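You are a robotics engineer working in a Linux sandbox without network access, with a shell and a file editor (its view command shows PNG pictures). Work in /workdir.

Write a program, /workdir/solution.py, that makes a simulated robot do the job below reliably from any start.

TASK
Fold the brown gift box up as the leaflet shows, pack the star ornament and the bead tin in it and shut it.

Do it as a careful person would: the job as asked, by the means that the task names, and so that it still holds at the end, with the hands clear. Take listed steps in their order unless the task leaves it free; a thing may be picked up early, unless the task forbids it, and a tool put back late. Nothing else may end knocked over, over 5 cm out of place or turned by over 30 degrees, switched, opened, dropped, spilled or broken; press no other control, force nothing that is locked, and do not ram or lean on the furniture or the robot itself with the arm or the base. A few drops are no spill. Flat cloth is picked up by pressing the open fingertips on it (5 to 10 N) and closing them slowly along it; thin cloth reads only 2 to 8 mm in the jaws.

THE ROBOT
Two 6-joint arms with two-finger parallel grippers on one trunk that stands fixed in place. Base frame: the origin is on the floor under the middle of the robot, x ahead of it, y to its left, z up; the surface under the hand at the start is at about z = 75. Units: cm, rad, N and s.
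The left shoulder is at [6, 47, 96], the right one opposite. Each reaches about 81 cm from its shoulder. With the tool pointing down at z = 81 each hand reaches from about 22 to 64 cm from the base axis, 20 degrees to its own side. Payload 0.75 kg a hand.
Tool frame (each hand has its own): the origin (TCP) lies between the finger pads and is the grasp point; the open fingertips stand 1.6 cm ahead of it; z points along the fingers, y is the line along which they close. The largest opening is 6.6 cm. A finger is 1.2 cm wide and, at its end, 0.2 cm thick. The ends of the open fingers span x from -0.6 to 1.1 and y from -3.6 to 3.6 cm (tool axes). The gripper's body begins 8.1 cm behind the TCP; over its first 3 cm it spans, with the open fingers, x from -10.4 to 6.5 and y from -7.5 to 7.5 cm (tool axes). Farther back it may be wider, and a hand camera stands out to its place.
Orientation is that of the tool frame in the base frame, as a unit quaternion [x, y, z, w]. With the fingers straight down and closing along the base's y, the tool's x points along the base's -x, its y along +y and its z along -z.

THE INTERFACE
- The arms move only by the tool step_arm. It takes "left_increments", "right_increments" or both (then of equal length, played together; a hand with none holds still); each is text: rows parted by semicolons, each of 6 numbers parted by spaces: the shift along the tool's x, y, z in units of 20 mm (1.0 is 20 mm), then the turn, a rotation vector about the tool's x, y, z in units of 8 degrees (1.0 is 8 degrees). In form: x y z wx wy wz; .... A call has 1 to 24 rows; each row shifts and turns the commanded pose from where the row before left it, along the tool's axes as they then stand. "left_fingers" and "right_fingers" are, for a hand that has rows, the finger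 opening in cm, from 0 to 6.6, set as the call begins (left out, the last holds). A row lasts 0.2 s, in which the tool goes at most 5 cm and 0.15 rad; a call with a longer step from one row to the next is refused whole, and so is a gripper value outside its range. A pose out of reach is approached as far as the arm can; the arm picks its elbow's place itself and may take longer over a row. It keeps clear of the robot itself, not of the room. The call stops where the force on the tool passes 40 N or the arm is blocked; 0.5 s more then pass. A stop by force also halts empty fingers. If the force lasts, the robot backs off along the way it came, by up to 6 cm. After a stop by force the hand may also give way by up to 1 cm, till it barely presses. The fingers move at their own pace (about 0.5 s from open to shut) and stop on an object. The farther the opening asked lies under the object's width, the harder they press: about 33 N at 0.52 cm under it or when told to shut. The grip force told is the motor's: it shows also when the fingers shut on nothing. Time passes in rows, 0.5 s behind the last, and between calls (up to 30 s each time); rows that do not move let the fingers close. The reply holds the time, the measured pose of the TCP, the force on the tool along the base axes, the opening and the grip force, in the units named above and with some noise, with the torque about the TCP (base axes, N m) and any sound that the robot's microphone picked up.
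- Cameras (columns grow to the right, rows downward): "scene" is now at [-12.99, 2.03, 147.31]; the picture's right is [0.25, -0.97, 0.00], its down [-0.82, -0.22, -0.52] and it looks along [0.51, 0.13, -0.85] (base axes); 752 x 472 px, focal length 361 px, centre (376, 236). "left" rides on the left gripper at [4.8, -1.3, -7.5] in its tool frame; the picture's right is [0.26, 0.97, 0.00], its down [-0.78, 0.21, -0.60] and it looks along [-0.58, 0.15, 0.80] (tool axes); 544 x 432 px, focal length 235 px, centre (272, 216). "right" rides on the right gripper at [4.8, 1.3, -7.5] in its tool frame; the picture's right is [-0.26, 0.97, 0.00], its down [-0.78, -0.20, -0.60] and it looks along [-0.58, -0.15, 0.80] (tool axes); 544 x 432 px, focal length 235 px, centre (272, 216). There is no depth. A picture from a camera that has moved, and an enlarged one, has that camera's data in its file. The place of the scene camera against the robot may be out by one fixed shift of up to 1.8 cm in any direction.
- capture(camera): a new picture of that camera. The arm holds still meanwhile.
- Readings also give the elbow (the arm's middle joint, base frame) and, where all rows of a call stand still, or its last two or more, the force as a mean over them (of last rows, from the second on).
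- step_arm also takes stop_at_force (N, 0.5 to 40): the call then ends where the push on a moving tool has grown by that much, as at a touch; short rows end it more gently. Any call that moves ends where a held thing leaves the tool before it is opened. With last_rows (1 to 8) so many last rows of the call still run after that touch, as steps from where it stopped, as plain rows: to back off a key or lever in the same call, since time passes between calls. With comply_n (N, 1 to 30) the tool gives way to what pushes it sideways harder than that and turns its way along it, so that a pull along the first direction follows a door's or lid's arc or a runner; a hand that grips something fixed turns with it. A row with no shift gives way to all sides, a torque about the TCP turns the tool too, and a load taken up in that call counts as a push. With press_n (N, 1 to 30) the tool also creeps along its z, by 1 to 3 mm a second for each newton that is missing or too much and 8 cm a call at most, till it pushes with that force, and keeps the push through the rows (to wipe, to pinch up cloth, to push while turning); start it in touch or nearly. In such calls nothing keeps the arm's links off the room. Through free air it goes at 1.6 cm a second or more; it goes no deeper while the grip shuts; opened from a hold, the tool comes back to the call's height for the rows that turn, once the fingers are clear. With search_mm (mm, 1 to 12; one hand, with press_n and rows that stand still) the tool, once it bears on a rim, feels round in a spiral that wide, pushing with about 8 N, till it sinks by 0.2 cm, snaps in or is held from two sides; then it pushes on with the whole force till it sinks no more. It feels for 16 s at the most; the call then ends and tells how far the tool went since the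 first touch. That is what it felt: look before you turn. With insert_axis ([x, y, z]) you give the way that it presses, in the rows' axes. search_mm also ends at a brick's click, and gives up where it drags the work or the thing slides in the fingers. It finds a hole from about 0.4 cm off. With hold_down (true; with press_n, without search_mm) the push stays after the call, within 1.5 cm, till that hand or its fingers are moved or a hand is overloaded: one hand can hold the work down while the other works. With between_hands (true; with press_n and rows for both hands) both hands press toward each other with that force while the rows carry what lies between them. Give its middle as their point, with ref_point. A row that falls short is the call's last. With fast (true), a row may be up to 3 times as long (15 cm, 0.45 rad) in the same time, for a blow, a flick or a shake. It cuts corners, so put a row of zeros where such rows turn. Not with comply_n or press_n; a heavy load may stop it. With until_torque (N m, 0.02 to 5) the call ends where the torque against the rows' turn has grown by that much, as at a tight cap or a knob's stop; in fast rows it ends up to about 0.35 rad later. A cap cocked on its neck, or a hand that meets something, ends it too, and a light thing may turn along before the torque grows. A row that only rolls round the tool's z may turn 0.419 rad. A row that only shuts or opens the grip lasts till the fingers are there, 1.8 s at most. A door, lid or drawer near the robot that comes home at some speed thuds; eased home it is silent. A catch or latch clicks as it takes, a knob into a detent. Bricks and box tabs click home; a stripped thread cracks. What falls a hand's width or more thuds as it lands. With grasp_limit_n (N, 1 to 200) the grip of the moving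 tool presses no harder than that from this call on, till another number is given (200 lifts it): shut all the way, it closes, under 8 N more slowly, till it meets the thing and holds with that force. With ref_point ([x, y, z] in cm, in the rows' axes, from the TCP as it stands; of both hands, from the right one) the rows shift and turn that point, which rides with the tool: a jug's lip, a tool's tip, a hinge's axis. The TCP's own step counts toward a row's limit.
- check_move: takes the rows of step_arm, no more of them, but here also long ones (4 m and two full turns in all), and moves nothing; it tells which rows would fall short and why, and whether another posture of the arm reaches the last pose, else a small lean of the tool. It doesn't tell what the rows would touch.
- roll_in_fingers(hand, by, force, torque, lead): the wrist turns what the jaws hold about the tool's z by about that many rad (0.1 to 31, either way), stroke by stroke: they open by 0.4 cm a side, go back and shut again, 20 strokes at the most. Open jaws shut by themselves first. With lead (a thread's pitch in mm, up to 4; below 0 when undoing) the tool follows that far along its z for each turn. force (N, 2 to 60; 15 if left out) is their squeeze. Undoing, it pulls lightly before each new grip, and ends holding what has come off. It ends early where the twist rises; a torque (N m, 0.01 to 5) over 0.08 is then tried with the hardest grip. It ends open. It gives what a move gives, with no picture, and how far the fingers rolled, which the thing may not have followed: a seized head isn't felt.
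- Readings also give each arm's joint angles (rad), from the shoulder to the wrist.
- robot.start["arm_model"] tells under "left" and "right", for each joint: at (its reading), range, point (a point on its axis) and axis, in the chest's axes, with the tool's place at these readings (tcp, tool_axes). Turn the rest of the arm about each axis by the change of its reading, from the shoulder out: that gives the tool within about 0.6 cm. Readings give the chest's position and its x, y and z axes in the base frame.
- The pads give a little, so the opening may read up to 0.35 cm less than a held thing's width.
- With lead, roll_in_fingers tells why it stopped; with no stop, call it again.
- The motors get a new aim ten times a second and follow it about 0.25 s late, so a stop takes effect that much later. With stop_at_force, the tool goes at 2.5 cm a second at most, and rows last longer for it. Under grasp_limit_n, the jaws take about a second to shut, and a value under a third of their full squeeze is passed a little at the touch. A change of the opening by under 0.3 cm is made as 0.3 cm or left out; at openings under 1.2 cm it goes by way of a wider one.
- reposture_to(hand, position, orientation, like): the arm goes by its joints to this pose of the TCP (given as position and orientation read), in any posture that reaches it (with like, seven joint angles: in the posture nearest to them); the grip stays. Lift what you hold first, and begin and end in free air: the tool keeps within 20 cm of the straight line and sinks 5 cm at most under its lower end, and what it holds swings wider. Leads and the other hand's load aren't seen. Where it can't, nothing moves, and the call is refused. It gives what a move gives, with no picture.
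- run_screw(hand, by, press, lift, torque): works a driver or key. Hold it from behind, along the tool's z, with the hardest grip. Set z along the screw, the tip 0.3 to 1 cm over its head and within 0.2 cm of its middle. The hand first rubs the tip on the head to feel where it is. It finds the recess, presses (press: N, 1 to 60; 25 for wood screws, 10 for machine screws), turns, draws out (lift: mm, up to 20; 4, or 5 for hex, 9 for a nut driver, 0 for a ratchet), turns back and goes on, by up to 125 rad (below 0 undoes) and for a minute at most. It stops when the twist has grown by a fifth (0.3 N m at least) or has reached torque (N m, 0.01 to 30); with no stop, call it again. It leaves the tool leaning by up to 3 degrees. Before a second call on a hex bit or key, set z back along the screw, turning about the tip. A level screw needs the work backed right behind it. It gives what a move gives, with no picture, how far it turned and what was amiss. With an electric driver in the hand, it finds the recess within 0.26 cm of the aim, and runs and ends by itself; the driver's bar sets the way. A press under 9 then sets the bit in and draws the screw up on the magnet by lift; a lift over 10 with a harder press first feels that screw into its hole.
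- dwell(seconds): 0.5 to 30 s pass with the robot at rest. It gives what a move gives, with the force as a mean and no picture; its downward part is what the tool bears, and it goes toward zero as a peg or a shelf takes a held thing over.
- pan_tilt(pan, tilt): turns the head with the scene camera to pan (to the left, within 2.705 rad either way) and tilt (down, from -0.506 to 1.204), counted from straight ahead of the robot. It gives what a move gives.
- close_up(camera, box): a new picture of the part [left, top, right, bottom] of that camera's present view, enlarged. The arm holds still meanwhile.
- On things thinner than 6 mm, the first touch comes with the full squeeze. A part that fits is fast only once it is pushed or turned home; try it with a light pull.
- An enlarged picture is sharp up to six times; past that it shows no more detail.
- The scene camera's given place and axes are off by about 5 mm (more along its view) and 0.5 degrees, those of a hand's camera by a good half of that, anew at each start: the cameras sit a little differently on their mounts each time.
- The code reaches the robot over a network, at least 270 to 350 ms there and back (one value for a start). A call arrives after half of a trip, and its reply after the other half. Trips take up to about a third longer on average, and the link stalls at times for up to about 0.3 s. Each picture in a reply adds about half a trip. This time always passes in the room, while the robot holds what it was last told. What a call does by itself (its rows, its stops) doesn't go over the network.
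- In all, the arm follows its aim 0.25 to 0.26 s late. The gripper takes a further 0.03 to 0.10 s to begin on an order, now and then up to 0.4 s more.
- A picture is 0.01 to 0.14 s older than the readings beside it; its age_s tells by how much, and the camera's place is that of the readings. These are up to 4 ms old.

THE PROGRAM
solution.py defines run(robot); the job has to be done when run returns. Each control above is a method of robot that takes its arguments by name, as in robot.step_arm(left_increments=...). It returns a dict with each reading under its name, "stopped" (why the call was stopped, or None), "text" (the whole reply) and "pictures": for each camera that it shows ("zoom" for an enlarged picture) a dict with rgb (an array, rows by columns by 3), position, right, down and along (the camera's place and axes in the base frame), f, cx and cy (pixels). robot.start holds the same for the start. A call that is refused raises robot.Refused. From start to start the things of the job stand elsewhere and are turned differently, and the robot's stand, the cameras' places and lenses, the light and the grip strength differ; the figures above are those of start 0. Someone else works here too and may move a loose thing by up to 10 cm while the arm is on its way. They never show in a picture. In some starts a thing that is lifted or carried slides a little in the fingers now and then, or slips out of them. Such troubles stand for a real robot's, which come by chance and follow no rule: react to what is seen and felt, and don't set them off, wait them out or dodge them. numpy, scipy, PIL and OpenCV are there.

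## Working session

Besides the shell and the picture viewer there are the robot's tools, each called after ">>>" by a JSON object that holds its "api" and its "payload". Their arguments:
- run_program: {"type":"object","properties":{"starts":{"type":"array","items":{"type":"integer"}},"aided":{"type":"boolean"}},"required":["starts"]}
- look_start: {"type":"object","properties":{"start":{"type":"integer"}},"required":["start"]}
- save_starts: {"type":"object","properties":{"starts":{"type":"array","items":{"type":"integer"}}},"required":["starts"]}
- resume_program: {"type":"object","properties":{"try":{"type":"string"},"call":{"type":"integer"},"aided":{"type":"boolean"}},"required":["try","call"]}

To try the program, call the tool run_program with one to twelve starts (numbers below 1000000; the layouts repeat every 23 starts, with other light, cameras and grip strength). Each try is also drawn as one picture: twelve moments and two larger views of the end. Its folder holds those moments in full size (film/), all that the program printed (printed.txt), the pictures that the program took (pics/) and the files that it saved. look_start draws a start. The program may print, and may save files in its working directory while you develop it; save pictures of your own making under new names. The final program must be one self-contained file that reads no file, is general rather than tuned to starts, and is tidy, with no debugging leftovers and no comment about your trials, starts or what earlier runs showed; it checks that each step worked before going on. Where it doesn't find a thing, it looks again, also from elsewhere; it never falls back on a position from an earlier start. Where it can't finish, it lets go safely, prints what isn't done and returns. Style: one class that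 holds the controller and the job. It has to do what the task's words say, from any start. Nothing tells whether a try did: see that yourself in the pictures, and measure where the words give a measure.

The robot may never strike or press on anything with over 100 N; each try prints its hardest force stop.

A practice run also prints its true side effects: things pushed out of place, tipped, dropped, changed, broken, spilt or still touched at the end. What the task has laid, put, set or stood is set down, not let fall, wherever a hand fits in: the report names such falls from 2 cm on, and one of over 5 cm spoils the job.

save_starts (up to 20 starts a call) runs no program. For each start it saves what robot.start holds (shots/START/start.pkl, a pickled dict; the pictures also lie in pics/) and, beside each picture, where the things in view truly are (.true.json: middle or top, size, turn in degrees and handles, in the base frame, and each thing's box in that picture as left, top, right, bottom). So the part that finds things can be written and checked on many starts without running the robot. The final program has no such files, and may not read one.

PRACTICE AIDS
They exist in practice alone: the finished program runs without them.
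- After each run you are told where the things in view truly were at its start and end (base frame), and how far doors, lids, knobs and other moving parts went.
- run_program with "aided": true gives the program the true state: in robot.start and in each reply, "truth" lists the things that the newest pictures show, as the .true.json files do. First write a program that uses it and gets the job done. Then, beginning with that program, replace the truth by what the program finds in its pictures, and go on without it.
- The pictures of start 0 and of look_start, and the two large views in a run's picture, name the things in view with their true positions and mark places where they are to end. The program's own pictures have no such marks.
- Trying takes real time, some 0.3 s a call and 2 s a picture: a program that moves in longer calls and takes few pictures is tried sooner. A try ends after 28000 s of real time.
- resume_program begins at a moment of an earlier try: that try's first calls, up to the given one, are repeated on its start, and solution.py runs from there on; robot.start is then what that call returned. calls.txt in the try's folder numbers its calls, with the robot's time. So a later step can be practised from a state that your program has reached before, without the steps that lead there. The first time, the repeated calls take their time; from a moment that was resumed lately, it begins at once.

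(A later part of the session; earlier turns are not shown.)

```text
truly, at the end (base frame, cm): brown gift box middle [37.1, -1.6, 75.1], turned -172.0 degrees; brown gift box inside top [37.1, -1.8, 75.3], turned -172.0 degrees; paint dabber middle [39.0, -44.5, 78.9], turned 90.0 degrees; folded yellow t-shirt middle [40.0, 36.5, 78.1], turned -89.0 degrees; folded red t-shirt middle [41.0, 36.9, 76.0], turned -91.0 degrees; orange beaker middle [49.0, -46.0, 77.3], turned 90.0 degrees; ornament board middle [42.3, 19.4, 75.3], turned -91.0 degrees; brown gift box back wall middle [38.3, -9.8, 77.7], turned to 87.5 degrees (shut 90.0, open 0.0); brown gift box wall top middle [35.9, 6.1, 80.3], turned to 90.0 degrees (shut 90.0, open 0.0)
truly, parts that move: brown gift box right side turns from 90 (shut) to 0 (open) degrees: -0 at the start, -0 to 139.4 on the way, 90.8 at the end; brown gift box right back ear turns from 90 (shut) to 0 (open) degrees: 0 at the start, -6.7 to 147.9 on the way, 89.5 at the end; brown gift box back wall turns from 90 (shut) to 0 (open) degrees: -0 at the start, -1.4 to 90.5 on the way, 87.5 at the end; brown gift box right front ear turns from 90 (shut) to 0 (open) degrees: -0 at the start, -6.7 to 147.2 on the way, 89.6 at the end; brown gift box front wall turns from 90 (shut) to 0 (open) degrees: -0 at the start, -1.7 to 90.6 on the way, 89.4 at the end; brown gift box right lid wing turns from 90 (shut) to 0 (open) degrees: 0 at the start, 0 to 151.9 on the way, 88.9 at the end; brown gift box left side turns from 90 (shut) to 0 (open) degrees: -0 at the start, -0 to 134.9 on the way, 89.3 at the end; brown gift box lid turns from 90 (shut) to 0 (open) degrees: 0 at the start, -0.7 to 92.7 on the way, 92.7 at the end
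The box is folded, packed and shut.

start 327: the program ran to its end; ended at 1482 s after 683 calls; force stops 0; side effects: none; picture: runs/123_start327/film.png
truly, at the start (base frame, cm): brown gift box middle [45.4, -0.1, 75.1], turned 172.0 degrees; star ornament middle [35.3, 29.1, 76.4], turned -75.0 degrees; brown gift box inside top [45.4, -0.2, 75.3], turned 172.0 degrees; bead tin middle [44.5, 30.0, 76.4], turned -85.0 degrees; brown gift box right side middle [35.3, 1.4, 75.1], turned to -0.0 degrees (shut 90.0, open 0.0); brown gift box right back ear middle [33.7, -9.1, 75.1], turned to 0.0 degrees (shut 90.0, open 0.0); brown gift box back wall middle [43.8, -10.7, 75.1], turned to -0.0 degrees (shut 90.0, open 0.0); brown gift box right front ear middle [36.9, 12.1, 75.1], turned to -0.0 degrees (shut 90.0, open 0.0); brown gift box right lid wing middle [33.2, -19.7, 75.1], turned to 0.0 degrees (shut 90.0, open 0.0); brown gift box front wall middle [47.0, 10.6, 75.1], turned to -0.0 degrees (shut 90.0, open 0.0); brown gift box lid middle [42.3, -20.8, 75.1], turned to 0.0 degrees (shut 90.0, open 0.0); brown gift box wall top middle [47.4, 13.4, 75.1], turned to -0.0 degrees (shut 90.0, open 0.0); brown gift box left side middle [55.5, -1.5, 75.1], turned to -0.0 degrees (shut 90.0, open 0.0); folded yellow t-shirt middle [40.0, 46.5, 78.1], turned -89.0 degrees; brown gift box left back ear middle [53.9, -12.1, 75.1], turned to 0.0 degrees (shut 90.0, open 0.0); brown gift box inner wall middle [47.8, 16.2, 75.1], turned to 0.0 degrees (shut 90.0, open 0.0)
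truly, at the end (base frame, cm): brown gift box middle [39.8, 6.9, 75.1], turned -173.0 degrees; brown gift box inside top [39.9, 6.7, 75.3], turned -173.0 degrees; folded yellow t-shirt middle [40.0, 46.5, 78.1], turned -89.0 degrees; paint dabber middle [39.0, -34.5, 78.9], turned 90.0 degrees; folded red t-shirt middle [41.0, 47.0, 76.0], turned -91.0 degrees; ornament board middle [40.0, 29.6, 75.3], turned -85.0 degrees; orange beaker middle [49.0, -36.0, 77.3], turned 90.0 degrees; brown gift box wall top middle [38.9, 14.7, 80.3], turned to 89.5 degrees (shut 90.0, open 0.0); brown gift box front wall middle [38.8, 15.0, 77.7], turned to 89.4 degrees (shut 90.0, open 0.0); brown gift box inner wall middle [38.9, 14.3, 77.7], turned to 89.7 degrees (shut 90.0, open 0.0); brown gift box lid flap middle [39.0, 13.9, 77.9], turned to 86.5 degrees (shut 90.0, open 0.0)
truly, parts that move: brown gift box right side turns from 90 (shut) to 0 (open) degrees: -0 at the start, -0 to 136 on the way, 90.4 at the end; brown gift box right back ear turns from 90 (shut) to 0 (open) degrees: 0 at the start, -2.1 to 146.5 on the way, 89.5 at the end; brown gift box back wall turns from 90 (shut) to 0 (open) degrees: -0 at the start, -3.4 to 90.5 on the way, 87.6 at the end; brown gift box right front ear turns from 90 (shut) to 0 (open) degrees: -0 at the start, -2 to 147.1 on the way, 89.6 at the end; brown gift box right lid wing turns from 90 (shut) to 0 (open) degrees: 0 at the start, 0 to 152.4 on the way, 89.5 at the end; brown gift box front wall turns from 90 (shut) to 0 (open) degrees: -0 at the start, -1.9 to 90.7 on the way, 89.4 at the end; brown gift box lid turns from 90 (shut) to 0 (open) degrees: 0 at the start, -0.8 to 93.3 on the way, 93.3 at the end; brown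 gift box wall top turns from 90 (shut) to 0 (open) degrees: -0 at the start, -0.1 to 94.8 on the way, 89.5 at the end
The box is folded, packed and shut.

start 328: the program ran to its end; ended at 1520 s after 689 calls; force stops 0; side effects: none; picture: runs/123_start328/film.png
truly, at the start (base frame, cm): brown gift box middle [48.7, -2.9, 75.1], turned -167.0 degrees; star ornament middle [44.7, 24.5, 76.4], turned -78.0 degrees; brown gift box inside top [48.7, -3.1, 75.3], turned -167.0 degrees; bead tin middle [54.0, 24.9, 76.4], turned -88.0 degrees; brown gift box right side middle [38.7, -5.2, 75.1], turned to -0.0 degrees (shut 90.0, open 0.0); brown gift box right back ear middle [41.2, -15.6, 75.1], turned to 0.0 degrees (shut 90.0, open 0.0); brown gift box right front ear middle [36.3, 5.2, 75.1], turned to -0.0 degrees (shut 90.0, open 0.0); brown gift box back wall middle [51.1, -13.4, 75.1], turned to -0.0 degrees (shut 90.0, open 0.0); ornament board middle [49.5, 24.7, 75.3], turned -88.0 degrees; folded yellow t-shirt middle [45.0, 41.5, 78.1], turned -89.0 degrees; brown gift box front wall middle [46.2, 7.5, 75.1], turned to -0.0 degrees (shut 90.0, open 0.0); brown gift box right lid wing middle [44.6, -25.7, 75.1], turned to 0.0 degrees (shut 90.0, open 0.0); brown gift box inner wall middle [44.9, 13.1, 75.1], turned to 0.0 degrees (shut 90.0, open 0.0); brown gift box wall top middle [45.6, 10.4, 75.1], turned to -0.0 degrees (shut 90.0, open 0.0); folded red t-shirt middle [46.0, 41.9, 76.0], turned -91.0 degrees; brown gift box lid middle [53.4, -23.3, 75.1], turned to 0.0 degrees (shut 90.0, open 0.0)
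truly, at the end (base frame, cm): brown gift box middle [40.4, 6.7, 75.1], turned -180.0 degrees; brown gift box inside top [40.4, 6.5, 75.3], turned -180.0 degrees; paint dabber middle [44.0, -39.5, 78.9], turned 90.0 degrees; folded yellow t-shirt middle [45.0, 41.5, 78.1], turned -89.0 degrees; folded red t-shirt middle [46.0, 41.9, 76.0], turned -91.0 degrees; brown gift box wall top middle [40.4, 14.5, 80.3], turned to 89.7 degrees (shut 90.0, open 0.0); orange beaker middle [54.0, -41.0, 77.3], turned 90.0 degrees; brown gift box front wall middle [40.4, 14.8, 77.7], turned to 89.4 degrees (shut 90.0, open 0.0); brown gift box inner wall middle [40.4, 14.1, 77.7], turned to 89.5 degrees (shut 90.0, open 0.0); ornament board middle [49.5, 24.7, 75.3], turned -88.0 degrees; brown gift box lid flap middle [40.4, 13.7, 77.9], turned to 86.4 degrees (shut 90.0, open 0.0); brown gift box right side middle [32.8, 6.7, 77.7], turned to 89.4 degrees (shut 90.0, open 0.0); brown gift box right lid wing middle [33.2, 6.2, 78.2], turned to 89.5 degrees (shut 90.0, open 0.0)
truly, parts that move: brown gift box right side turns from 90 (shut) to 0 (open) degrees: -0 at the start, -0 to 136.3 on the way, 89.4 at the end; brown gift box right back ear turns from 90 (shut) to 0 (open) degrees: 0 at the start, -2.4 to 147.6 on the way, 89.5 at the end; brown gift box right front ear turns from 90 (shut) to 0 (open) degrees: -0 at the start, -2.4 to 147.6 on the way, 89.6 at the end; brown gift box back wall turns from 90 (shut) to 0 (open) degrees: -0 at the start, -1.5 to 90.5 on the way, 87.6 at the end; brown gift box front wall turns from 90 (shut) to 0 (open) degrees: -0 at the start, -2.3 to 90.7 on the way, 89.4 at the end; brown gift box right lid wing turns from 90 (shut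) to 0 (open) degrees: 0 at the start, 0 to 153.2 on the way, 89.5 at the end; brown gift box inner wall turns from 90 (shut) to 0 (open) degrees: 0 at the start, 0 to 139 on the way, 89.5 at the end; brown gift box wall top turns from 90 (shut) to 0 (open) degrees: -0 at the start, -0.1 to 94.3 on the way, 89.7 at the end
The box is folded, packed and shut.

start 330: the program ran to its end; ended at 1428 s after 646 calls; force stops 0; side effects: none; picture: runs/123_start330/film.png
truly, at the start (base frame, cm): brown gift box middle [48.7, -3.2, 75.1], turned 179.0 degrees; star ornament middle [36.1, 23.2, 76.4], turned -79.0 degrees; brown gift box inside top [48.7, -3.3, 75.3], turned 179.0 degrees; bead tin middle [45.3, 23.5, 76.4], turned -89.0 degrees; brown gift box right back ear middle [38.3, -13.6, 75.1], turned to 0.0 degrees (shut 90.0, open 0.0); brown gift box right side middle [38.5, -2.9, 75.1], turned to -0.0 degrees (shut 90.0, open 0.0); brown gift box back wall middle [48.4, -13.9, 75.1], turned to -0.0 degrees (shut 90.0, open 0.0); brown gift box right lid wing middle [39.1, -24.2, 75.1], turned to 0.0 degrees (shut 90.0, open 0.0); brown gift box right front ear middle [38.7, 7.8, 75.1], turned to -0.0 degrees (shut 90.0, open 0.0); ornament board middle [40.8, 23.4, 75.3], turned -89.0 degrees; folded yellow t-shirt middle [40.0, 41.5, 78.1], turned -89.0 degrees; brown gift box lid middle [48.2, -24.1, 75.1], turned to 0.0 degrees (shut 90.0, open 0.0); folded red t-shirt middle [41.0, 42.0, 76.0], turned -91.0 degrees; brown gift box front wall middle [48.9, 7.6, 75.1], turned to -0.0 degrees (shut 90.0, open 0.0); brown gift box inner wall middle [49.0, 13.3, 75.1], turned to 0.0 degrees (shut 90.0, open 0.0); brown gift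 box wall top middle [49.0, 10.5, 75.1], turned to -0.0 degrees (shut 90.0, open 0.0)
truly, at the end (base frame, cm): brown gift box middle [37.9, 3.8, 75.1], turned -165.0 degrees; brown gift box inside top [37.9, 3.6, 75.3], turned -165.0 degrees; folded yellow t-shirt middle [40.0, 41.5, 78.1], turned -89.0 degrees; paint dabber middle [39.0, -39.5, 78.9], turned 90.0 degrees; folded red t-shirt middle [41.0, 42.0, 76.0], turned -91.0 degrees; orange beaker middle [49.0, -41.0, 77.3], turned 90.0 degrees; ornament board middle [40.8, 23.4, 75.3], turned -89.0 degrees; brown gift box wall top middle [35.8, 11.3, 80.3], turned to 89.8 degrees (shut 90.0, open 0.0); brown gift box front wall middle [35.7, 11.7, 77.7], turned to 89.4 degrees (shut 90.0, open 0.0); brown gift box right front ear middle [31.3, 10.1, 77.7], turned to 89.6 degrees (shut 90.0, open 0.0); brown gift box inner wall middle [35.9, 11.0, 77.7], turned to 89.4 degrees (shut 90.0, open 0.0); brown gift box lid flap middle [36.0, 10.5, 78.1], turned to 87.0 degrees (shut 90.0, open 0.0)
truly, parts that move: brown gift box right back ear turns from 90 (shut) to 0 (open) degrees: 0 at the start, -3.3 to 147.7 on the way, 89.5 at the end; brown gift box right side turns from 90 (shut) to 0 (open) degrees: -0 at the start, -0 to 136.9 on the way, 90.3 at the end; brown gift box back wall turns from 90 (shut) to 0 (open) degrees: -0 at the start, -1.6 to 90.5 on the way, 87.5 at the end; brown gift box right lid wing turns from 90 (shut) to 0 (open) degrees: 0 at the start, 0 to 152.9 on the way, 89.8 at the end; brown gift box right front ear turns from 90 (shut) to 0 (open) degrees: -0 at the start, -3.2 to 147.5 on the way, 89.6 at the end; brown gift box lid turns from 90 (shut) to 0 (open) degrees: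 0 at the start, -0.8 to 92.8 on the way, 92.7 at the end; brown gift box front wall turns from 90 (shut) to 0 (open) degrees: -0 at the start, -2.5 to 90.6 on the way, 89.4 at the end; brown gift box inner wall turns from 90 (shut) to 0 (open) degrees: 0 at the start, 0 to 129.1 on the way, 89.4 at the end
The box is folded, packed and shut.

start 331: the program ran to its end; ended at 1562 s after 687 calls; force stops 0; side effects: none; picture: runs/123_start331/film.png
truly, at the start (base frame, cm): brown gift box middle [42.7, -0.6, 75.1], turned 159.0 degrees; star ornament middle [37.4, 25.1, 76.4], turned -83.0 degrees; brown gift box inside top [42.7, -0.7, 75.3], turned 159.0 degrees; bead tin middle [46.7, 24.7, 76.4], turned -93.0 degrees; folded yellow t-shirt middle [40.0, 41.5, 78.1], turned -89.0 degrees; folded red t-shirt middle [41.0, 41.9, 76.0], turned -91.0 degrees; brown gift box right back ear middle [29.4, -6.8, 75.1], turned to 0.0 degrees (shut 90.0, open 0.0); brown gift box right side middle [33.2, 3.2, 75.1], turned to -0.0 degrees (shut 90.0, open 0.0); brown gift box back wall middle [38.8, -10.6, 75.1], turned to -0.0 degrees (shut 90.0, open 0.0); ornament board middle [42.2, 24.9, 75.3], turned -93.0 degrees; brown gift box right lid wing middle [26.5, -17.0, 75.1], turned to 0.0 degrees (shut 90.0, open 0.0); brown gift box right front ear middle [37.2, 13.2, 75.1], turned to -0.0 degrees (shut 90.0, open 0.0); brown gift box lid middle [35.1, -20.1, 75.1], turned to 0.0 degrees (shut 90.0, open 0.0); brown gift box front wall middle [46.7, 9.4, 75.1], turned to -0.0 degrees (shut 90.0, open 0.0); blue t-shirt middle [65.6, 45.0, 77.8], its own corners (two of the hem, then the upper outer ends) [[63.8, 38.7, 75.2], [72.5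, 41.6, 75.2], [75.2, 44.6, 75.1], [57.4, 40.6, 75.1]], the middle of its top edge [67.7, 55.0, 75.2], 20% lying open; brown gift box wall top middle [47.7, 12.1, 75.1], turned to -0.0 degrees (shut 90.0, open 0.0)
truly, at the end (base frame, cm): brown gift box middle [37.1, 0.9, 75.1], turned -163.0 degrees; brown gift box inside top [37.2, 0.7, 75.3], turned -163.0 degrees; folded yellow t-shirt middle [40.0, 41.5, 78.1], turned -89.0 degrees; paint dabber middle [39.0, -39.5, 78.9], turned 90.0 degrees; folded red t-shirt middle [41.0, 41.9, 76.0], turned -91.0 degrees; orange beaker middle [49.0, -41.0, 77.3], turned 90.0 degrees; ornament board middle [42.2, 24.9, 75.3], turned -93.0 degrees; brown gift box wall top middle [34.8, 8.4, 80.2], turned to 91.2 degrees (shut 90.0, open 0.0); brown gift box front wall middle [34.7, 8.7, 77.7], turned to 89.4 degrees (shut 90.0, open 0.0); brown gift box inner wall middle [34.9, 8.0, 77.7], turned to 88.0 degrees (shut 90.0, open 0.0); brown gift box right front ear middle [30.3, 7.0, 77.7], turned to 89.6 degrees (shut 90.0, open 0.0); brown gift box lid flap middle [35.1, 7.6, 77.5], turned to 84.9 degrees (shut 90.0, open 0.0)
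truly, parts that move: brown gift box right back ear turns from 90 (shut) to 0 (open) degrees: 0 at the start, -1.4 to 147.2 on the way, 89.5 at the end; brown gift box right side turns from 90 (shut) to 0 (open) degrees: -0 at the start, -0 to 135.4 on the way, 89.7 at the end; brown gift box back wall turns from 90 (shut) to 0 (open) degrees: -0 at the start, -1.8 to 90.5 on the way, 87.7 at the end; brown gift box right lid wing turns from 90 (shut) to 0 (open) degrees: 0 at the start, 0 to 153 on the way, 89.5 at the end; brown gift box right front ear turns from 90 (shut) to 0 (open) degrees: -0 at the start, -1.9 to 147.3 on the way, 89.6 at the end; brown gift box lid turns from 90 (shut) to 0 (open) degrees: 0 at the start, -0.7 to 94.9 on the way, 94.8 at the end; brown gift box front wall turns from 90 (shut) to 0 (open) degrees: -0 at the start, -1.1 to 90.6 on the way, 89.4 at the end; brown gift box wall top turns from 90 (shut) to 0 (open) degrees: -0 at the start, -0.1 to 93.6 on the way, 91.2 at the end
The box is folded, packed and shut.

start 332: the program ran to its end; ended at 1477 s after 673 calls; force stops 0; side effects: none; picture: runs/123_start332/film.png
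truly, at the start (base frame, cm): brown gift box middle [46.0, -7.4, 75.1], turned -166.0 degrees; star ornament middle [45.4, 19.4, 76.4], turned -78.0 degrees; brown gift box inside top [46.1, -7.6, 75.3], turned -166.0 degrees; bead tin middle [54.7, 19.8, 76.4], turned -88.0 degrees; brown gift box right side middle [36.1, -9.9, 75.1], turned to -0.0 degrees (shut 90.0, open 0.0); brown gift box right back ear middle [38.7, -20.2, 75.1], turned to 0.0 degrees (shut 90.0, open 0.0); brown gift box right front ear middle [33.6, 0.6, 75.1], turned to -0.0 degrees (shut 90.0, open 0.0); folded yellow t-shirt middle [40.0, 36.5, 78.1], turned -89.0 degrees; brown gift box back wall middle [48.6, -17.8, 75.1], turned to -0.0 degrees (shut 90.0, open 0.0); brown gift box inner wall middle [42.1, 8.6, 75.1], turned to 0.0 degrees (shut 90.0, open 0.0); brown gift box front wall middle [43.5, 3.0, 75.1], turned to -0.0 degrees (shut 90.0, open 0.0); ornament board middle [50.2, 19.6, 75.3], turned -88.0 degrees; folded red t-shirt middle [41.0, 36.9, 76.0], turned -91.0 degrees; brown gift box wall top middle [42.8, 5.8, 75.1], turned to -0.0 degrees (shut 90.0, open 0.0); brown gift box right lid wing middle [42.3, -30.2, 75.1], turned to 0.0 degrees (shut 90.0, open 0.0); brown gift box left side middle [56.0, -5.0, 75.1], turned to -0.0 degrees (shut 90.0, open 0.0)
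truly, at the end (base frame, cm): brown gift box middle [41.2, -1.9, 75.1], turned -179.0 degrees; brown gift box inside top [41.2, -2.1, 75.3], turned -179.0 degrees; paint dabber middle [39.0, -44.5, 78.9], turned 90.0 degrees; folded yellow t-shirt middle [40.0, 36.5, 78.1], turned -89.0 degrees; folded red t-shirt middle [41.0, 36.9, 76.0], turned -91.0 degrees; orange beaker middle [49.0, -46.0, 77.3], turned 90.0 degrees; brown gift box right back ear middle [36.6, -9.9, 77.7], turned to 89.5 degrees (shut 90.0, open 0.0); ornament board middle [50.2, 19.6, 75.3], turned -88.0 degrees; brown gift box back wall middle [41.4, -10.2, 77.7], turned to 87.5 degrees (shut 90.0, open 0.0)
truly, parts that move: brown gift box right side turns from 90 (shut) to 0 (open) degrees: -0 at the start, -0 to 138.1 on the way, 90.2 at the end; brown gift box right back ear turns from 90 (shut) to 0 (open) degrees: 0 at the start, -5 to 148.1 on the way, 89.5 at the end; brown gift box right front ear turns from 90 (shut) to 0 (open) degrees: -0 at the start, -4.8 to 147.2 on the way, 89.6 at the end; brown gift box back wall turns from 90 (shut) to 0 (open) degrees: -0 at the start, -1.9 to 90.5 on the way, 87.5 at the end; brown gift box inner wall turns from 90 (shut) to 0 (open) degrees: 0 at the start, 0 to 135.6 on the way, 87.7 at the end; brown gift box front wall turns from 90 (shut) to 0 (open) degrees: -0 at the start, -2 to 90.7 on the way, 89.4 at the end; brown gift box wall top turns from 90 (shut) to 0 (open) degrees: -0 at the start, -0.2 to 92.8 on the way, 91.5 at the end; brown gift box right lid wing turns from 90 (shut) to 0 (open) degrees: 0 at the start, 0 to 152.1 on the way, 89.1 at the end
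The box is folded, packed and shut.
```

```bash
cd /workdir; cat /tmp/ver.py | head -40; python /tmp/ver.py 123 /tmp/v123.png; ls -la /tmp/v123.png
```

```text
import sys,glob,os,numpy as np
from PIL import Image, ImageDraw
run=sys.argv[1]; out=sys.argv[2]
ds=sorted(glob.glob(f'/workdir/runs/{run}_start*'))
if len(sys.argv)>3: ds=[d for d in ds if d.split('start')[-1] in sys.argv[3:]]
W=330;H=270
n=3
M=Image.new('RGB',(W*2*n,H*((len(ds)+n-1)//n)))
for k,d in enumerate(ds):
    zs=sorted(glob.glob(d+'/pics/*_zoom.png'),key=lambda f:int(os.path.basename(f).split('_')[0]))
    last=zs[-1]
    pick=None
    for f in zs[::-1]:
        a=np.array(Image.open(f).convert('RGB')).astype(int)
        red=((a[...,0]>110)&(a[...,0]>2.2*a[...,1])&(a[...,0]>2.0*a[...,2])).mean()
        if red>0.002: pick=f;break
    for j,f in enumerate([pick,last]):
        if f is None: continue
        im=Image.open(f).convert('RGB'); im.thumbnail((W,H))
        ImageDraw.Draw(im).text((3,3),d.split('start')[-1]+' '+os.path.basename(f),fill=(255,255,0))
        M.paste(im,(((k%n)*2+j)*W,(k//n)*H))
M.save(out)
-rw-r--r-- 1 agent agent 2331612 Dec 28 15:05 /tmp/v123.png
```

View /tmp/v123.png

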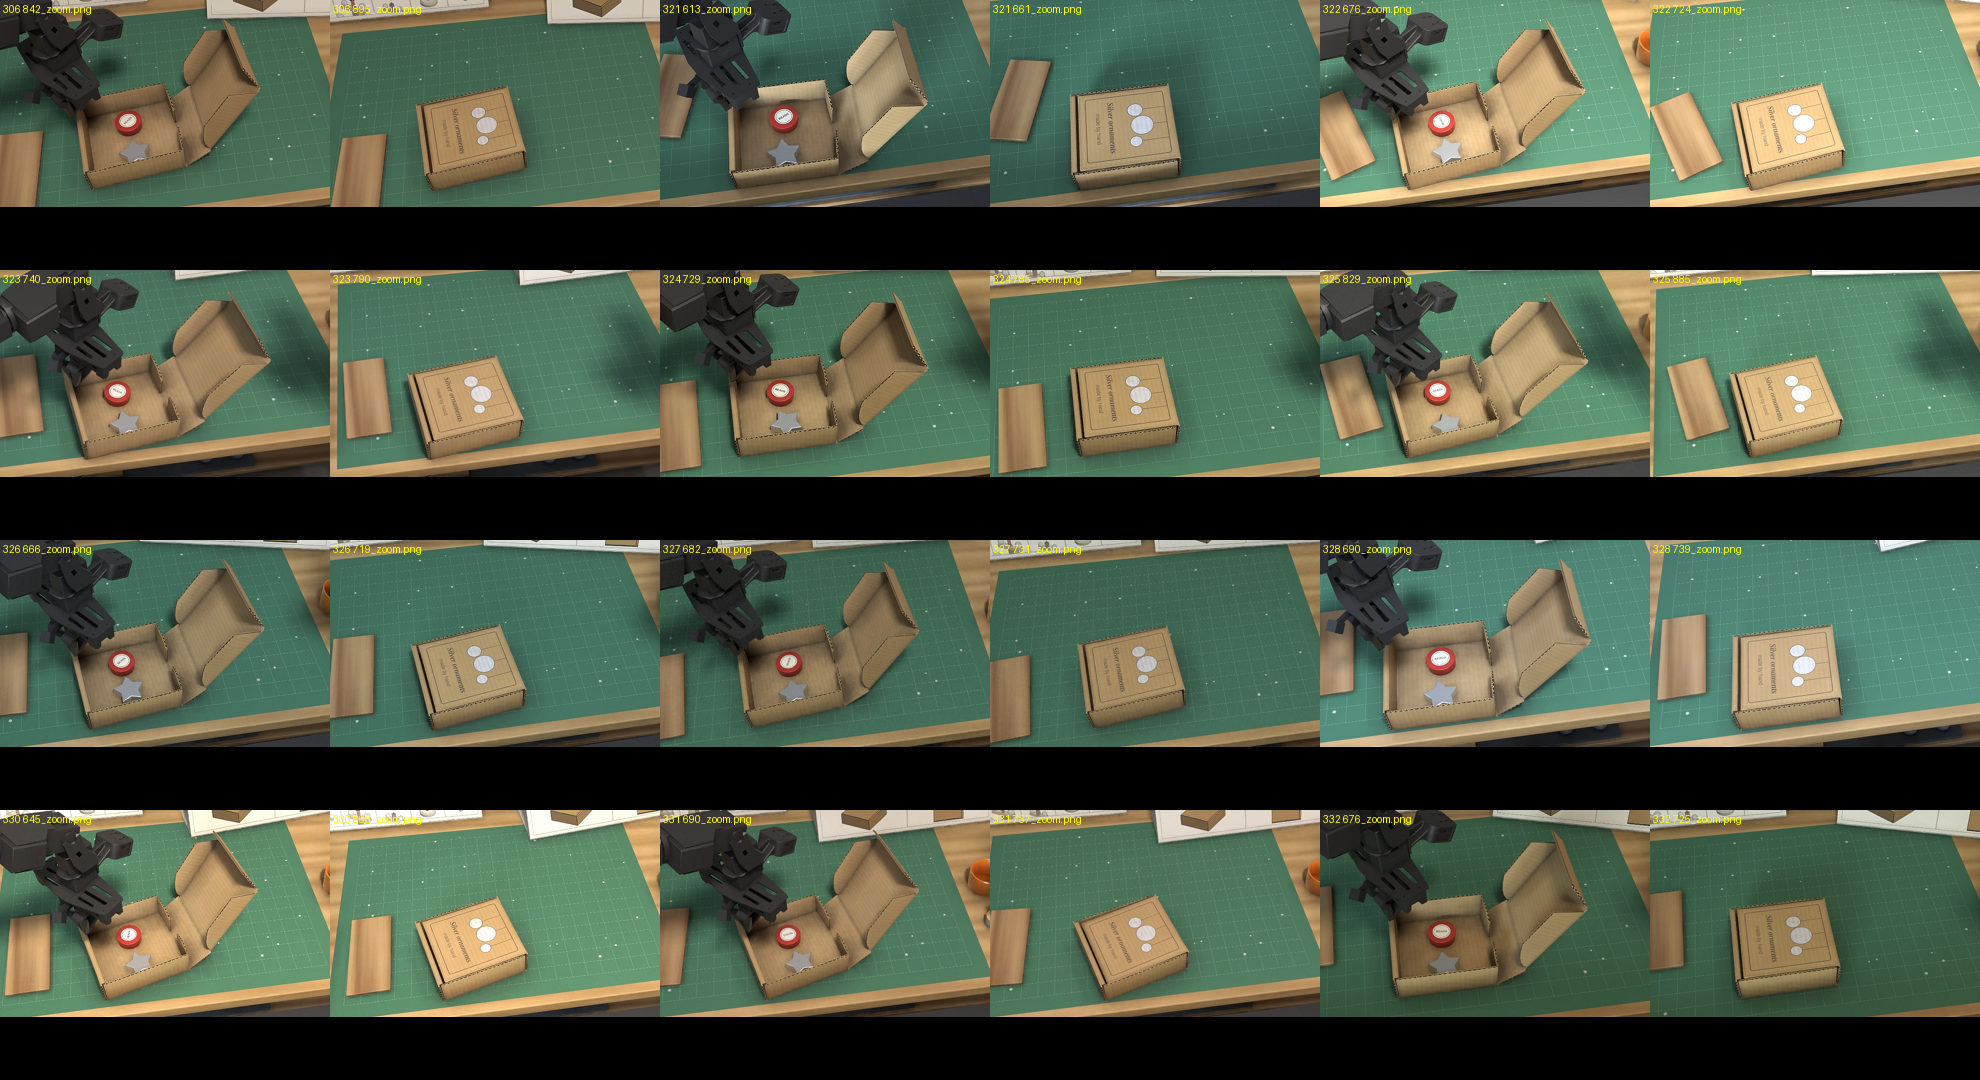

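>>> {"api": "run_program", "payload": {"starts": [333,357,381,336,337,338,339,340,341,342,343,344]}}

```text
start 333: the program ran to its end; ended at 1592 s after 726 calls; force stops 0; side effects: none; picture: runs/124_start333/film.png
truly, at the start (base frame, cm): brown gift box middle [44.2, -23.8, 75.1], turned -158.0 degrees; star ornament middle [44.8, 4.0, 76.4], turned -87.0 degrees; brown gift box inside top [44.2, -23.9, 75.3], turned -158.0 degrees; bead tin middle [54.0, 2.8, 76.4], turned -97.0 degrees; brown gift box back wall middle [48.2, -33.7, 75.1], turned to -0.0 degrees (shut 90.0, open 0.0); folded yellow t-shirt middle [40.0, 21.5, 78.1], turned -89.0 degrees; brown gift box right back ear middle [38.8, -37.5, 75.1], turned to 0.0 degrees (shut 90.0, open 0.0); brown gift box right side middle [34.7, -27.6, 75.1], turned to -0.0 degrees (shut 90.0, open 0.0); folded red t-shirt middle [41.0, 21.9, 76.0], turned -91.0 degrees; brown gift box left back ear middle [57.7, -29.8, 75.1], turned to 0.0 degrees (shut 90.0, open 0.0); brown gift box left side middle [53.6, -19.9, 75.1], turned to -0.0 degrees (shut 90.0, open 0.0); brown gift box lid middle [52.1, -43.2, 75.1], turned to 0.0 degrees (shut 90.0, open 0.0); brown gift box right lid wing middle [43.7, -46.9, 75.1], turned to 0.0 degrees (shut 90.0, open 0.0); ornament board middle [49.6, 3.4, 75.3], turned -97.0 degrees; brown gift box front wall middle [40.1, -13.8, 75.1], turned to -0.0 degrees (shut 90.0, open 0.0); brown gift box left lid wing middle [60.7, -40.0, 75.1], turned to 0.0 degrees (shut 90.0, open 0.0)
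truly, at the end (base frame, cm): brown gift box middle [34.2, -9.7, 75.1], turned 173.0 degrees; brown gift box inside top [34.2, -9.9, 75.3], turned 173.0 degrees; paint dabber middle [39.0, -59.5, 78.9], turned 90.0 degrees; folded yellow t-shirt middle [40.0, 21.5, 78.1], turned -89.0 degrees; brown gift box right back ear middle [28.5, -16.9, 77.7], turned to 89.4 degrees (shut 90.0, open 0.0); brown gift box back wall middle [33.2, -17.9, 77.7], turned to 87.5 degrees (shut 90.0, open 0.0); folded red t-shirt middle [41.0, 21.9, 76.0], turned -91.0 degrees; brown gift box lid middle [34.2, -10.4, 80.2], turned to 92.9 degrees (shut 90.0, open 0.0); orange beaker middle [49.0, -61.0, 77.3], turned 90.0 degrees; brown gift box right lid wing middle [27.0, -9.3, 78.2], turned to 89.2 degrees (shut 90.0, open 0.0); brown gift box right side middle [26.6, -8.8, 77.7], turned to 89.4 degrees (shut 90.0, open 0.0); brown gift box left lid wing middle [41.4, -11.0, 78.2], turned to 89.6 degrees (shut 90.0, open 0.0); brown gift box left side middle [41.9, -10.6, 77.7], turned to 89.4 degrees (shut 90.0, open 0.0)
truly, parts that move: brown gift box back wall turns from 90 (shut) to 0 (open) degrees: -0 at the start, -1.7 to 90.5 on the way, 87.5 at the end; brown gift box right back ear turns from 90 (shut) to 0 (open) degrees: 0 at the start, 0 to 147.5 on the way, 89.4 at the end; brown gift box right side turns from 90 (shut) to 0 (open) degrees: -0 at the start, -0 to 133 on the way, 89.4 at the end; brown gift box left back ear turns from 90 (shut) to 0 (open) degrees: 0 at the start, -0.4 to 148.1 on the way, 89.4 at the end; brown gift box left side turns from 90 (shut) to 0 (open) degrees: -0 at the start, -0 to 133.6 on the way, 89.4 at the end; brown gift box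 lid turns from 90 (shut) to 0 (open) degrees: 0 at the start, -0.6 to 92.9 on the way, 92.9 at the end; brown gift box right lid wing turns from 90 (shut) to 0 (open) degrees: 0 at the start, 0 to 152 on the way, 89.2 at the end; brown gift box front wall turns from 90 (shut) to 0 (open) degrees: -0 at the start, -2 to 90.6 on the way, 89.4 at the end
The box is folded, packed and shut.

start 357: the program ran to its end; ended at 1548 s after 723 calls; force stops 0; side effects: none; picture: runs/124_start357/film.png
truly, at the start (base frame, cm): brown gift box middle [42.5, 2.8, 75.1], turned 151.0 degrees; star ornament middle [40.2, 30.5, 76.4], turned -80.0 degrees; brown gift box inside top [42.4, 2.7, 75.3], turned 151.0 degrees; bead tin middle [49.5, 30.5, 76.4], turned -90.0 degrees; brown gift box right back ear middle [28.4, -1.6, 75.1], turned to 0.0 degrees (shut 90.0, open 0.0); brown gift box back wall middle [37.3, -6.6, 75.1], turned to -0.0 degrees (shut 90.0, open 0.0); brown gift box right side middle [33.5, 7.7, 75.1], turned to -0.0 degrees (shut 90.0, open 0.0); brown gift box right lid wing middle [24.2, -11.4, 75.1], turned to 0.0 degrees (shut 90.0, open 0.0); brown gift box lid middle [32.4, -15.5, 75.1], turned to 0.0 degrees (shut 90.0, open 0.0); brown gift box left back ear middle [46.3, -11.4, 75.1], turned to 0.0 degrees (shut 90.0, open 0.0); brown gift box left side middle [51.4, -2.0, 75.1], turned to -0.0 degrees (shut 90.0, open 0.0); brown gift box right front ear middle [38.6, 17.2, 75.1], turned to -0.0 degrees (shut 90.0, open 0.0); brown gift box front wall middle [47.6, 12.3, 75.1], turned to -0.0 degrees (shut 90.0, open 0.0); folded yellow t-shirt middle [40.0, 46.5, 78.1], turned -89.0 degrees; brown gift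 box wall top middle [49.0, 14.8, 75.1], turned to -0.0 degrees (shut 90.0, open 0.0); brown gift box left lid wing middle [40.3, -20.2, 75.1], turned to 0.0 degrees (shut 90.0, open 0.0)
truly, at the end (base frame, cm): brown gift box middle [39.5, 7.4, 75.1], turned -173.0 degrees; brown gift box inside top [39.5, 7.3, 75.3], turned -173.0 degrees; folded yellow t-shirt middle [40.0, 46.5, 78.1], turned -89.0 degrees; paint dabber middle [39.0, -34.5, 78.9], turned 90.0 degrees; folded red t-shirt middle [41.0, 46.9, 76.0], turned -91.0 degrees; ornament board middle [45.0, 30.5, 75.3], turned -90.0 degrees; orange beaker middle [49.0, -36.0, 77.3], turned 90.0 degrees; brown gift box wall top middle [38.5, 15.2, 80.2], turned to 90.6 degrees (shut 90.0, open 0.0); brown gift box front wall middle [38.4, 15.5, 77.7], turned to 89.4 degrees (shut 90.0, open 0.0); brown gift box inner wall middle [38.5, 14.8, 77.7], turned to 88.6 degrees (shut 90.0, open 0.0); brown gift box lid flap middle [38.6, 14.4, 78.1], turned to 87.0 degrees (shut 90.0, open 0.0); brown gift box right side middle [31.9, 6.4, 77.7], turned to 90.6 degrees (shut 90.0, open 0.0); brown gift box right lid wing middle [32.4, 6.1, 78.2], turned to 89.4 degrees (shut 90.0, open 0.0); brown gift box lid middle [39.6, 6.7, 80.2], turned to 92.7 degrees (shut 90.0, open 0.0)
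truly, parts that move: brown gift box right back ear turns from 90 (shut) to 0 (open) degrees: 0 at the start, -2.7 to 147.9 on the way, 89.5 at the end; brown gift box back wall turns from 90 (shut) to 0 (open) degrees: -0 at the start, -1.4 to 90.5 on the way, 87.5 at the end; brown gift box right side turns from 90 (shut) to 0 (open) degrees: -0 at the start, -0 to 136.5 on the way, 90.6 at the end; brown gift box right lid wing turns from 90 (shut) to 0 (open) degrees: 0 at the start, -0.7 to 152.3 on the way, 89.4 at the end; brown gift box lid turns from 90 (shut) to 0 (open) degrees: 0 at the start, -0.8 to 92.7 on the way, 92.7 at the end; brown gift box left back ear turns from 90 (shut) to 0 (open) degrees: 0 at the start, 0 to 145.8 on the way, 89.4 at the end; brown gift box left side turns from 90 (shut) to 0 (open) degrees: -0 at the start, -0 to 132.3 on the way, 89.3 at the end; brown gift box right front ear turns from 90 (shut) to 0 (open) degrees: -0 at the start, -2.6 to 147.6 on the way, 89.6 at the end
Trying to fold the front up and roll it in: a move fell short.
The box is folded, packed and shut.

start 381: the program ran to its end; ended at 1900 s after 856 calls; force stops 0; side effects: none; picture: runs/124_start381/film.png
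truly, at the start (base frame, cm): brown gift box middle [48.4, -24.7, 75.1], turned -134.0 degrees; star ornament middle [42.5, 7.2, 76.4], turned 115.0 degrees; brown gift box inside top [48.5, -24.8, 75.3], turned -134.0 degrees; bead tin middle [33.5, 4.7, 76.4], turned 105.0 degrees; brown gift box right side middle [41.3, -32.1, 75.1], turned to -0.0 degrees (shut 90.0, open 0.0); brown gift box right back ear middle [49.0, -39.4, 75.1], turned to 0.0 degrees (shut 90.0, open 0.0); brown gift box back wall middle [56.1, -32.1, 75.1], turned to -0.0 degrees (shut 90.0, open 0.0); brown gift box right front ear middle [33.5, -24.6, 75.1], turned to -0.0 degrees (shut 90.0, open 0.0); paint dabber middle [39.0, -54.5, 78.9], turned 90.0 degrees; brown gift box right lid wing middle [57.4, -46.0, 75.1], turned to 0.0 degrees (shut 90.0, open 0.0); orange beaker middle [49.0, -56.0, 77.3], turned 90.0 degrees; brown gift box front wall middle [40.6, -17.3, 75.1], turned to -0.0 degrees (shut 90.0, open 0.0); ornament board middle [37.9, 5.9, 75.3], turned 105.0 degrees; brown gift box lid middle [63.5, -39.2, 75.1], turned to 0.0 degrees (shut 90.0, open 0.0); brown gift box wall top middle [38.5, -15.3, 75.1], turned to -0.0 degrees (shut 90.0, open 0.0); brown gift box left side middle [55.4, -17.3, 75.1], turned to -0.0 degrees (shut 90.0, open 0.0)
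truly, at the end (base frame, cm): brown gift box middle [37.0, -10.0, 75.1], turned -164.0 degrees; brown gift box inside top [37.1, -10.2, 75.3], turned -164.0 degrees; paint dabber middle [39.0, -54.5, 78.9], turned 90.0 degrees; folded yellow t-shirt middle [40.0, 26.5, 78.1], turned -89.0 degrees; folded red t-shirt middle [41.0, 26.9, 76.0], turned -91.0 degrees; brown gift box right back ear middle [34.5, -18.9, 77.7], turned to 89.5 degrees (shut 90.0, open 0.0); brown gift box back wall middle [39.3, -18.0, 77.7], turned to 87.5 degrees (shut 90.0, open 0.0); orange beaker middle [49.0, -56.0, 77.3], turned 90.0 degrees; brown gift box right lid wing middle [30.2, -12.4, 78.2], turned to 91.2 degrees (shut 90.0, open 0.0); brown gift box right side middle [29.7, -12.1, 77.7], turned to 90.0 degrees (shut 90.0, open 0.0); brown gift box lid middle [37.2, -10.7, 80.2], turned to 92.7 degrees (shut 90.0, open 0.0)
truly, parts that move: brown gift box right side turns from 90 (shut) to 0 (open) degrees: -0 at the start, -0 to 133.4 on the way, 90 at the end; brown gift box right back ear turns from 90 (shut) to 0 (open) degrees: 0 at the start, -0.2 to 148.2 on the way, 89.5 at the end; brown gift box back wall turns from 90 (shut) to 0 (open) degrees: -0 at the start, -1.5 to 90.5 on the way, 87.5 at the end; brown gift box right front ear turns from 90 (shut) to 0 (open) degrees: -0 at the start, -1.9 to 146.1 on the way, 89.6 at the end; brown gift box right lid wing turns from 90 (shut) to 0 (open) degrees: 0 at the start, 0 to 153.1 on the way, 91.2 at the end; brown gift box front wall turns from 90 (shut) to 0 (open) degrees: -0 at the start, -1.7 to 90.7 on the way, 89.4 at the end; brown gift box lid turns from 90 (shut) to 0 (open) degrees: 0 at the start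, -0.6 to 92.8 on the way, 92.7 at the end; brown gift box wall top turns from 90 (shut) to 0 (open) degrees: -0 at the start, -0.1 to 93.6 on the way, 91.1 at the end
The box is folded, packed and shut.

start 336: the program ran to its end; ended at 1589 s after 722 calls; force stops 0; side effects: none; picture: runs/124_start336/film.png
truly, at the start (base frame, cm): brown gift box middle [42.9, -14.9, 75.1], turned -150.0 degrees; star ornament middle [43.5, 9.1, 76.4], turned -80.0 degrees; brown gift box inside top [43.0, -15.0, 75.3], turned -150.0 degrees; bead tin middle [52.7, 9.3, 76.4], turned -90.0 degrees; folded yellow t-shirt middle [40.0, 26.5, 78.1], turned -89.0 degrees; brown gift box inner wall middle [34.8, -0.5, 75.1], turned to 0.0 degrees (shut 90.0, open 0.0); ornament board middle [48.2, 9.2, 75.3], turned -90.0 degrees; brown gift box wall top middle [36.2, -3.0, 75.1], turned to -0.0 degrees (shut 90.0, open 0.0); folded red t-shirt middle [41.0, 27.0, 76.0], turned -91.0 degrees; brown gift box front wall middle [37.6, -5.5, 75.1], turned to -0.0 degrees (shut 90.0, open 0.0); brown gift box left front ear middle [46.5, -0.5, 75.1], turned to -0.0 degrees (shut 90.0, open 0.0); brown gift box right side middle [34.0, -19.9, 75.1], turned to -0.0 degrees (shut 90.0, open 0.0); brown gift box right back ear middle [39.3, -29.2, 75.1], turned to 0.0 degrees (shut 90.0, open 0.0); brown gift box right front ear middle [28.7, -10.5, 75.1], turned to -0.0 degrees (shut 90.0, open 0.0); brown gift box back wall middle [48.2, -24.2, 75.1], turned to -0.0 degrees (shut 90.0, open 0.0); brown gift box right lid wing middle [45.4, -37.9, 75.1], turned to 0.0 degrees (shut 90.0, open 0.0)
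truly, at the end (base frame, cm): brown gift box middle [36.6, -8.4, 75.1], turned -179.0 degrees; brown gift box inside top [36.6, -8.6, 75.3], turned -179.0 degrees; paint dabber middle [39.0, -54.5, 78.9], turned 90.0 degrees; folded yellow t-shirt middle [40.0, 26.5, 78.1], turned -89.0 degrees; folded red t-shirt middle [41.0, 27.0, 76.0], turned -91.0 degrees; brown gift box right back ear middle [32.0, -16.4, 77.7], turned to 89.5 degrees (shut 90.0, open 0.0); brown gift box back wall middle [36.8, -16.7, 77.7], turned to 87.6 degrees (shut 90.0, open 0.0); orange beaker middle [49.0, -56.0, 77.3], turned 90.0 degrees; brown gift box lid middle [36.6, -9.1, 80.1], turned to 93.4 degrees (shut 90.0, open 0.0); brown gift box right lid wing middle [29.5, -9.0, 78.1], turned to 90.9 degrees (shut 90.0, open 0.0); brown gift box right side middle [29.0, -8.6, 77.7], turned to 90.4 degrees (shut 90.0, open 0.0)
truly, parts that move: brown gift box inner wall turns from 90 (shut) to 0 (open) degrees: 0 at the start, 0 to 137.2 on the way, 86.2 at the end; brown gift box wall top turns from 90 (shut) to 0 (open) degrees: -0 at the start, -0.1 to 93.8 on the way, 93 at the end; brown gift box front wall turns from 90 (shut) to 0 (open) degrees: -0 at the start, -1.7 to 90.7 on the way, 89.5 at the end; brown gift box left front ear turns from 90 (shut) to 0 (open) degrees: -0 at the start, -0.5 to 146.7 on the way, 89.6 at the end; brown gift box right side turns from 90 (shut) to 0 (open) degrees: -0 at the start, -0 to 134.5 on the way, 90.4 at the end; brown gift box right back ear turns from 90 (shut) to 0 (open) degrees: 0 at the start, -0.4 to 148 on the way, 89.5 at the end; brown gift box right front ear turns from 90 (shut) to 0 (open) degrees: -0 at the start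, -1.3 to 146.3 on the way, 89.6 at the end; brown gift box back wall turns from 90 (shut) to 0 (open) degrees: -0 at the start, -1.5 to 90.5 on the way, 87.6 at the end
The box is folded, packed and shut.

start 337: the program ran to its end; ended at 1570 s after 724 calls; force stops 0; side effects: none; picture: runs/124_start337/film.png
truly, at the start (base frame, cm): brown gift box middle [48.1, -17.0, 75.1], turned -168.0 degrees; star ornament middle [46.3, 9.1, 76.4], turned -79.0 degrees; brown gift box inside top [48.2, -17.2, 75.3], turned -168.0 degrees; bead tin middle [55.6, 9.4, 76.4], turned -89.0 degrees; brown gift box right side middle [38.1, -19.2, 75.1], turned to -0.0 degrees (shut 90.0, open 0.0); brown gift box right back ear middle [40.4, -29.6, 75.1], turned to 0.0 degrees (shut 90.0, open 0.0); brown gift box right front ear middle [35.9, -8.7, 75.1], turned to -0.0 degrees (shut 90.0, open 0.0); brown gift box back wall middle [50.4, -27.5, 75.1], turned to -0.0 degrees (shut 90.0, open 0.0); brown gift box front wall middle [45.9, -6.5, 75.1], turned to -0.0 degrees (shut 90.0, open 0.0); brown gift box wall top middle [45.3, -3.7, 75.1], turned to -0.0 degrees (shut 90.0, open 0.0); brown gift box right lid wing middle [43.7, -39.7, 75.1], turned to 0.0 degrees (shut 90.0, open 0.0); brown gift box inner wall middle [44.6, -0.9, 75.1], turned to 0.0 degrees (shut 90.0, open 0.0); brown gift box left side middle [58.1, -14.9, 75.1], turned to -0.0 degrees (shut 90.0, open 0.0); brown gift box lid middle [52.5, -37.5, 75.1], turned to 0.0 degrees (shut 90.0, open 0.0); brown gift box left back ear middle [60.3, -25.3, 75.1], turned to 0.0 degrees (shut 90.0, open 0.0); brown gift box left front ear middle [55.8, -4.4, 75.1], turned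 to -0.0 degrees (shut 90.0, open 0.0)
truly, at the end (base frame, cm): brown gift box middle [40.9, -5.3, 75.1], turned 180.0 degrees; brown gift box inside top [40.9, -5.4, 75.3], turned 180.0 degrees; paint dabber middle [44.0, -54.5, 78.9], turned 90.0 degrees; folded yellow t-shirt middle [45.0, 26.5, 78.1], turned -89.0 degrees; folded red t-shirt middle [46.0, 26.9, 76.0], turned -91.0 degrees; brown gift box right back ear middle [36.1, -13.1, 77.7], turned to 89.4 degrees (shut 90.0, open 0.0); brown gift box back wall middle [40.9, -13.5, 77.7], turned to 87.6 degrees (shut 90.0, open 0.0); orange beaker middle [54.0, -56.0, 77.3], turned 90.0 degrees
truly, parts that move: brown gift box right side turns from 90 (shut) to 0 (open) degrees: -0 at the start, -0 to 138.8 on the way, 89.6 at the end; brown gift box right back ear turns from 90 (shut) to 0 (open) degrees: 0 at the start, -6.1 to 147.3 on the way, 89.4 at the end; brown gift box right front ear turns from 90 (shut) to 0 (open) degrees: -0 at the start, -5.9 to 141.5 on the way, 89.6 at the end; brown gift box back wall turns from 90 (shut) to 0 (open) degrees: -0 at the start, -3.2 to 90.5 on the way, 87.6 at the end; brown gift box front wall turns from 90 (shut) to 0 (open) degrees: -0 at the start, -0.4 to 90.6 on the way, 89.4 at the end; brown gift box wall top turns from 90 (shut) to 0 (open) degrees: -0 at the start, -0.2 to 95 on the way, 92 at the end; brown gift box right lid wing turns from 90 (shut) to 0 (open) degrees: 0 at the start, 0 to 152.4 on the way, 90.6 at the end; brown gift box inner wall turns from 90 (shut) to 0 (open) degrees: 0 at the start, -0.9 to 129.9 on the way, 87.2 at the end
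The box is folded, packed and shut.

start 338: the program ran to its end; ended at 1738 s after 792 calls; force stops 0; side effects: none; picture: runs/124_start338/film.png
truly, at the start (base frame, cm): brown gift box middle [50.5, -13.9, 75.1], turned -178.0 degrees; star ornament middle [44.9, 14.8, 76.4], turned -86.0 degrees; brown gift box inside top [50.5, -14.1, 75.3], turned -178.0 degrees; bead tin middle [54.1, 13.9, 76.4], turned -96.0 degrees; brown gift box right side middle [40.3, -14.3, 75.1], turned to -0.0 degrees (shut 90.0, open 0.0); brown gift box right back ear middle [40.8, -25.0, 75.1], turned to 0.0 degrees (shut 90.0, open 0.0); brown gift box right front ear middle [39.9, -3.6, 75.1], turned to -0.0 degrees (shut 90.0, open 0.0); brown gift box back wall middle [51.0, -24.6, 75.1], turned to -0.0 degrees (shut 90.0, open 0.0); brown gift box front wall middle [50.1, -3.2, 75.1], turned to -0.0 degrees (shut 90.0, open 0.0); brown gift box right lid wing middle [42.2, -35.5, 75.1], turned to 0.0 degrees (shut 90.0, open 0.0); brown gift box wall top middle [50.0, -0.3, 75.1], turned to -0.0 degrees (shut 90.0, open 0.0); brown gift box inner wall middle [49.9, 2.6, 75.1], turned to 0.0 degrees (shut 90.0, open 0.0); brown gift box lid middle [51.4, -34.8, 75.1], turned to 0.0 degrees (shut 90.0, open 0.0); brown gift box left side middle [60.7, -13.5, 75.1], turned to -0.0 degrees (shut 90.0, open 0.0); ornament board middle [49.7, 14.4, 75.3], turned -96.0 degrees; folded yellow t-shirt middle [45.0, 31.5, 78.1], turned -89.0 degrees
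truly, at the end (base frame, cm): brown gift box middle [40.1, -3.7, 75.1], turned 178.0 degrees; brown gift box inside top [40.1, -3.9, 75.3], turned 178.0 degrees; paint dabber middle [44.0, -49.5, 78.9], turned 90.0 degrees; folded yellow t-shirt middle [45.0, 31.5, 78.1], turned -89.0 degrees; folded red t-shirt middle [46.0, 31.9, 76.0], turned -91.0 degrees; orange beaker middle [54.0, -51.0, 77.3], turned 90.0 degrees; brown gift box right back ear middle [35.0, -11.4, 77.7], turned to 89.4 degrees (shut 90.0, open 0.0); brown gift box back wall middle [39.8, -12.0, 77.7], turned to 87.5 degrees (shut 90.0, open 0.0)
truly, parts that move: brown gift box right side turns from 90 (shut) to 0 (open) degrees: -0 at the start, -0 to 138.5 on the way, 89.5 at the end; brown gift box right back ear turns from 90 (shut) to 0 (open) degrees: 0 at the start, -5.7 to 148.1 on the way, 89.4 at the end; brown gift box right front ear turns from 90 (shut) to 0 (open) degrees: -0 at the start, -5.5 to 141.6 on the way, 89.6 at the end; brown gift box back wall turns from 90 (shut) to 0 (open) degrees: -0 at the start, -2.9 to 90.5 on the way, 87.5 at the end; brown gift box front wall turns from 90 (shut) to 0 (open) degrees: -0 at the start, -1.6 to 90.6 on the way, 89.4 at the end; brown gift box right lid wing turns from 90 (shut) to 0 (open) degrees: 0 at the start, 0 to 152.7 on the way, 90.8 at the end; brown gift box wall top turns from 90 (shut) to 0 (open) degrees: -0 at the start, -0.1 to 93.5 on the way, 92.1 at the end; brown gift box inner wall turns from 90 (shut) to 0 (open) degrees: 0 at the start, -0.8 to 128.4 on the way, 87.1 at the end
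The box is folded, packed and shut.

start 339: the program ran to its end; ended at 1647 s after 760 calls; force stops 0; side effects: none; picture: runs/124_start339/film.png
truly, at the start (base frame, cm): brown gift box middle [42.8, -9.6, 75.1], turned -151.0 degrees; star ornament middle [44.9, 20.0, 76.4], turned -81.0 degrees; brown gift box inside top [42.9, -9.7, 75.3], turned -151.0 degrees; bead tin middle [54.2, 19.9, 76.4], turned -91.0 degrees; brown gift box right front ear middle [28.7, -5.0, 75.1], turned to -0.0 degrees (shut 90.0, open 0.0); brown gift box right side middle [33.9, -14.4, 75.1], turned to -0.0 degrees (shut 90.0, open 0.0); brown gift box front wall middle [37.7, -0.1, 75.1], turned to -0.0 degrees (shut 90.0, open 0.0); brown gift box wall top middle [36.3, 2.4, 75.1], turned to -0.0 degrees (shut 90.0, open 0.0); brown gift box inner wall middle [35.0, 4.9, 75.1], turned to 0.0 degrees (shut 90.0, open 0.0); folded yellow t-shirt middle [40.0, 36.5, 78.1], turned -89.0 degrees; ornament board middle [49.7, 20.0, 75.3], turned -91.0 degrees; brown gift box right back ear middle [39.0, -23.8, 75.1], turned to 0.0 degrees (shut 90.0, open 0.0); brown gift box left front ear middle [46.6, 4.8, 75.1], turned to -0.0 degrees (shut 90.0, open 0.0); folded red t-shirt middle [41.0, 37.0, 76.0], turned -91.0 degrees; brown gift box back wall middle [48.0, -19.0, 75.1], turned to -0.0 degrees (shut 90.0, open 0.0); brown gift box left side middle [51.8, -4.7, 75.1], turned to -0.0 degrees (shut 90.0, open 0.0)
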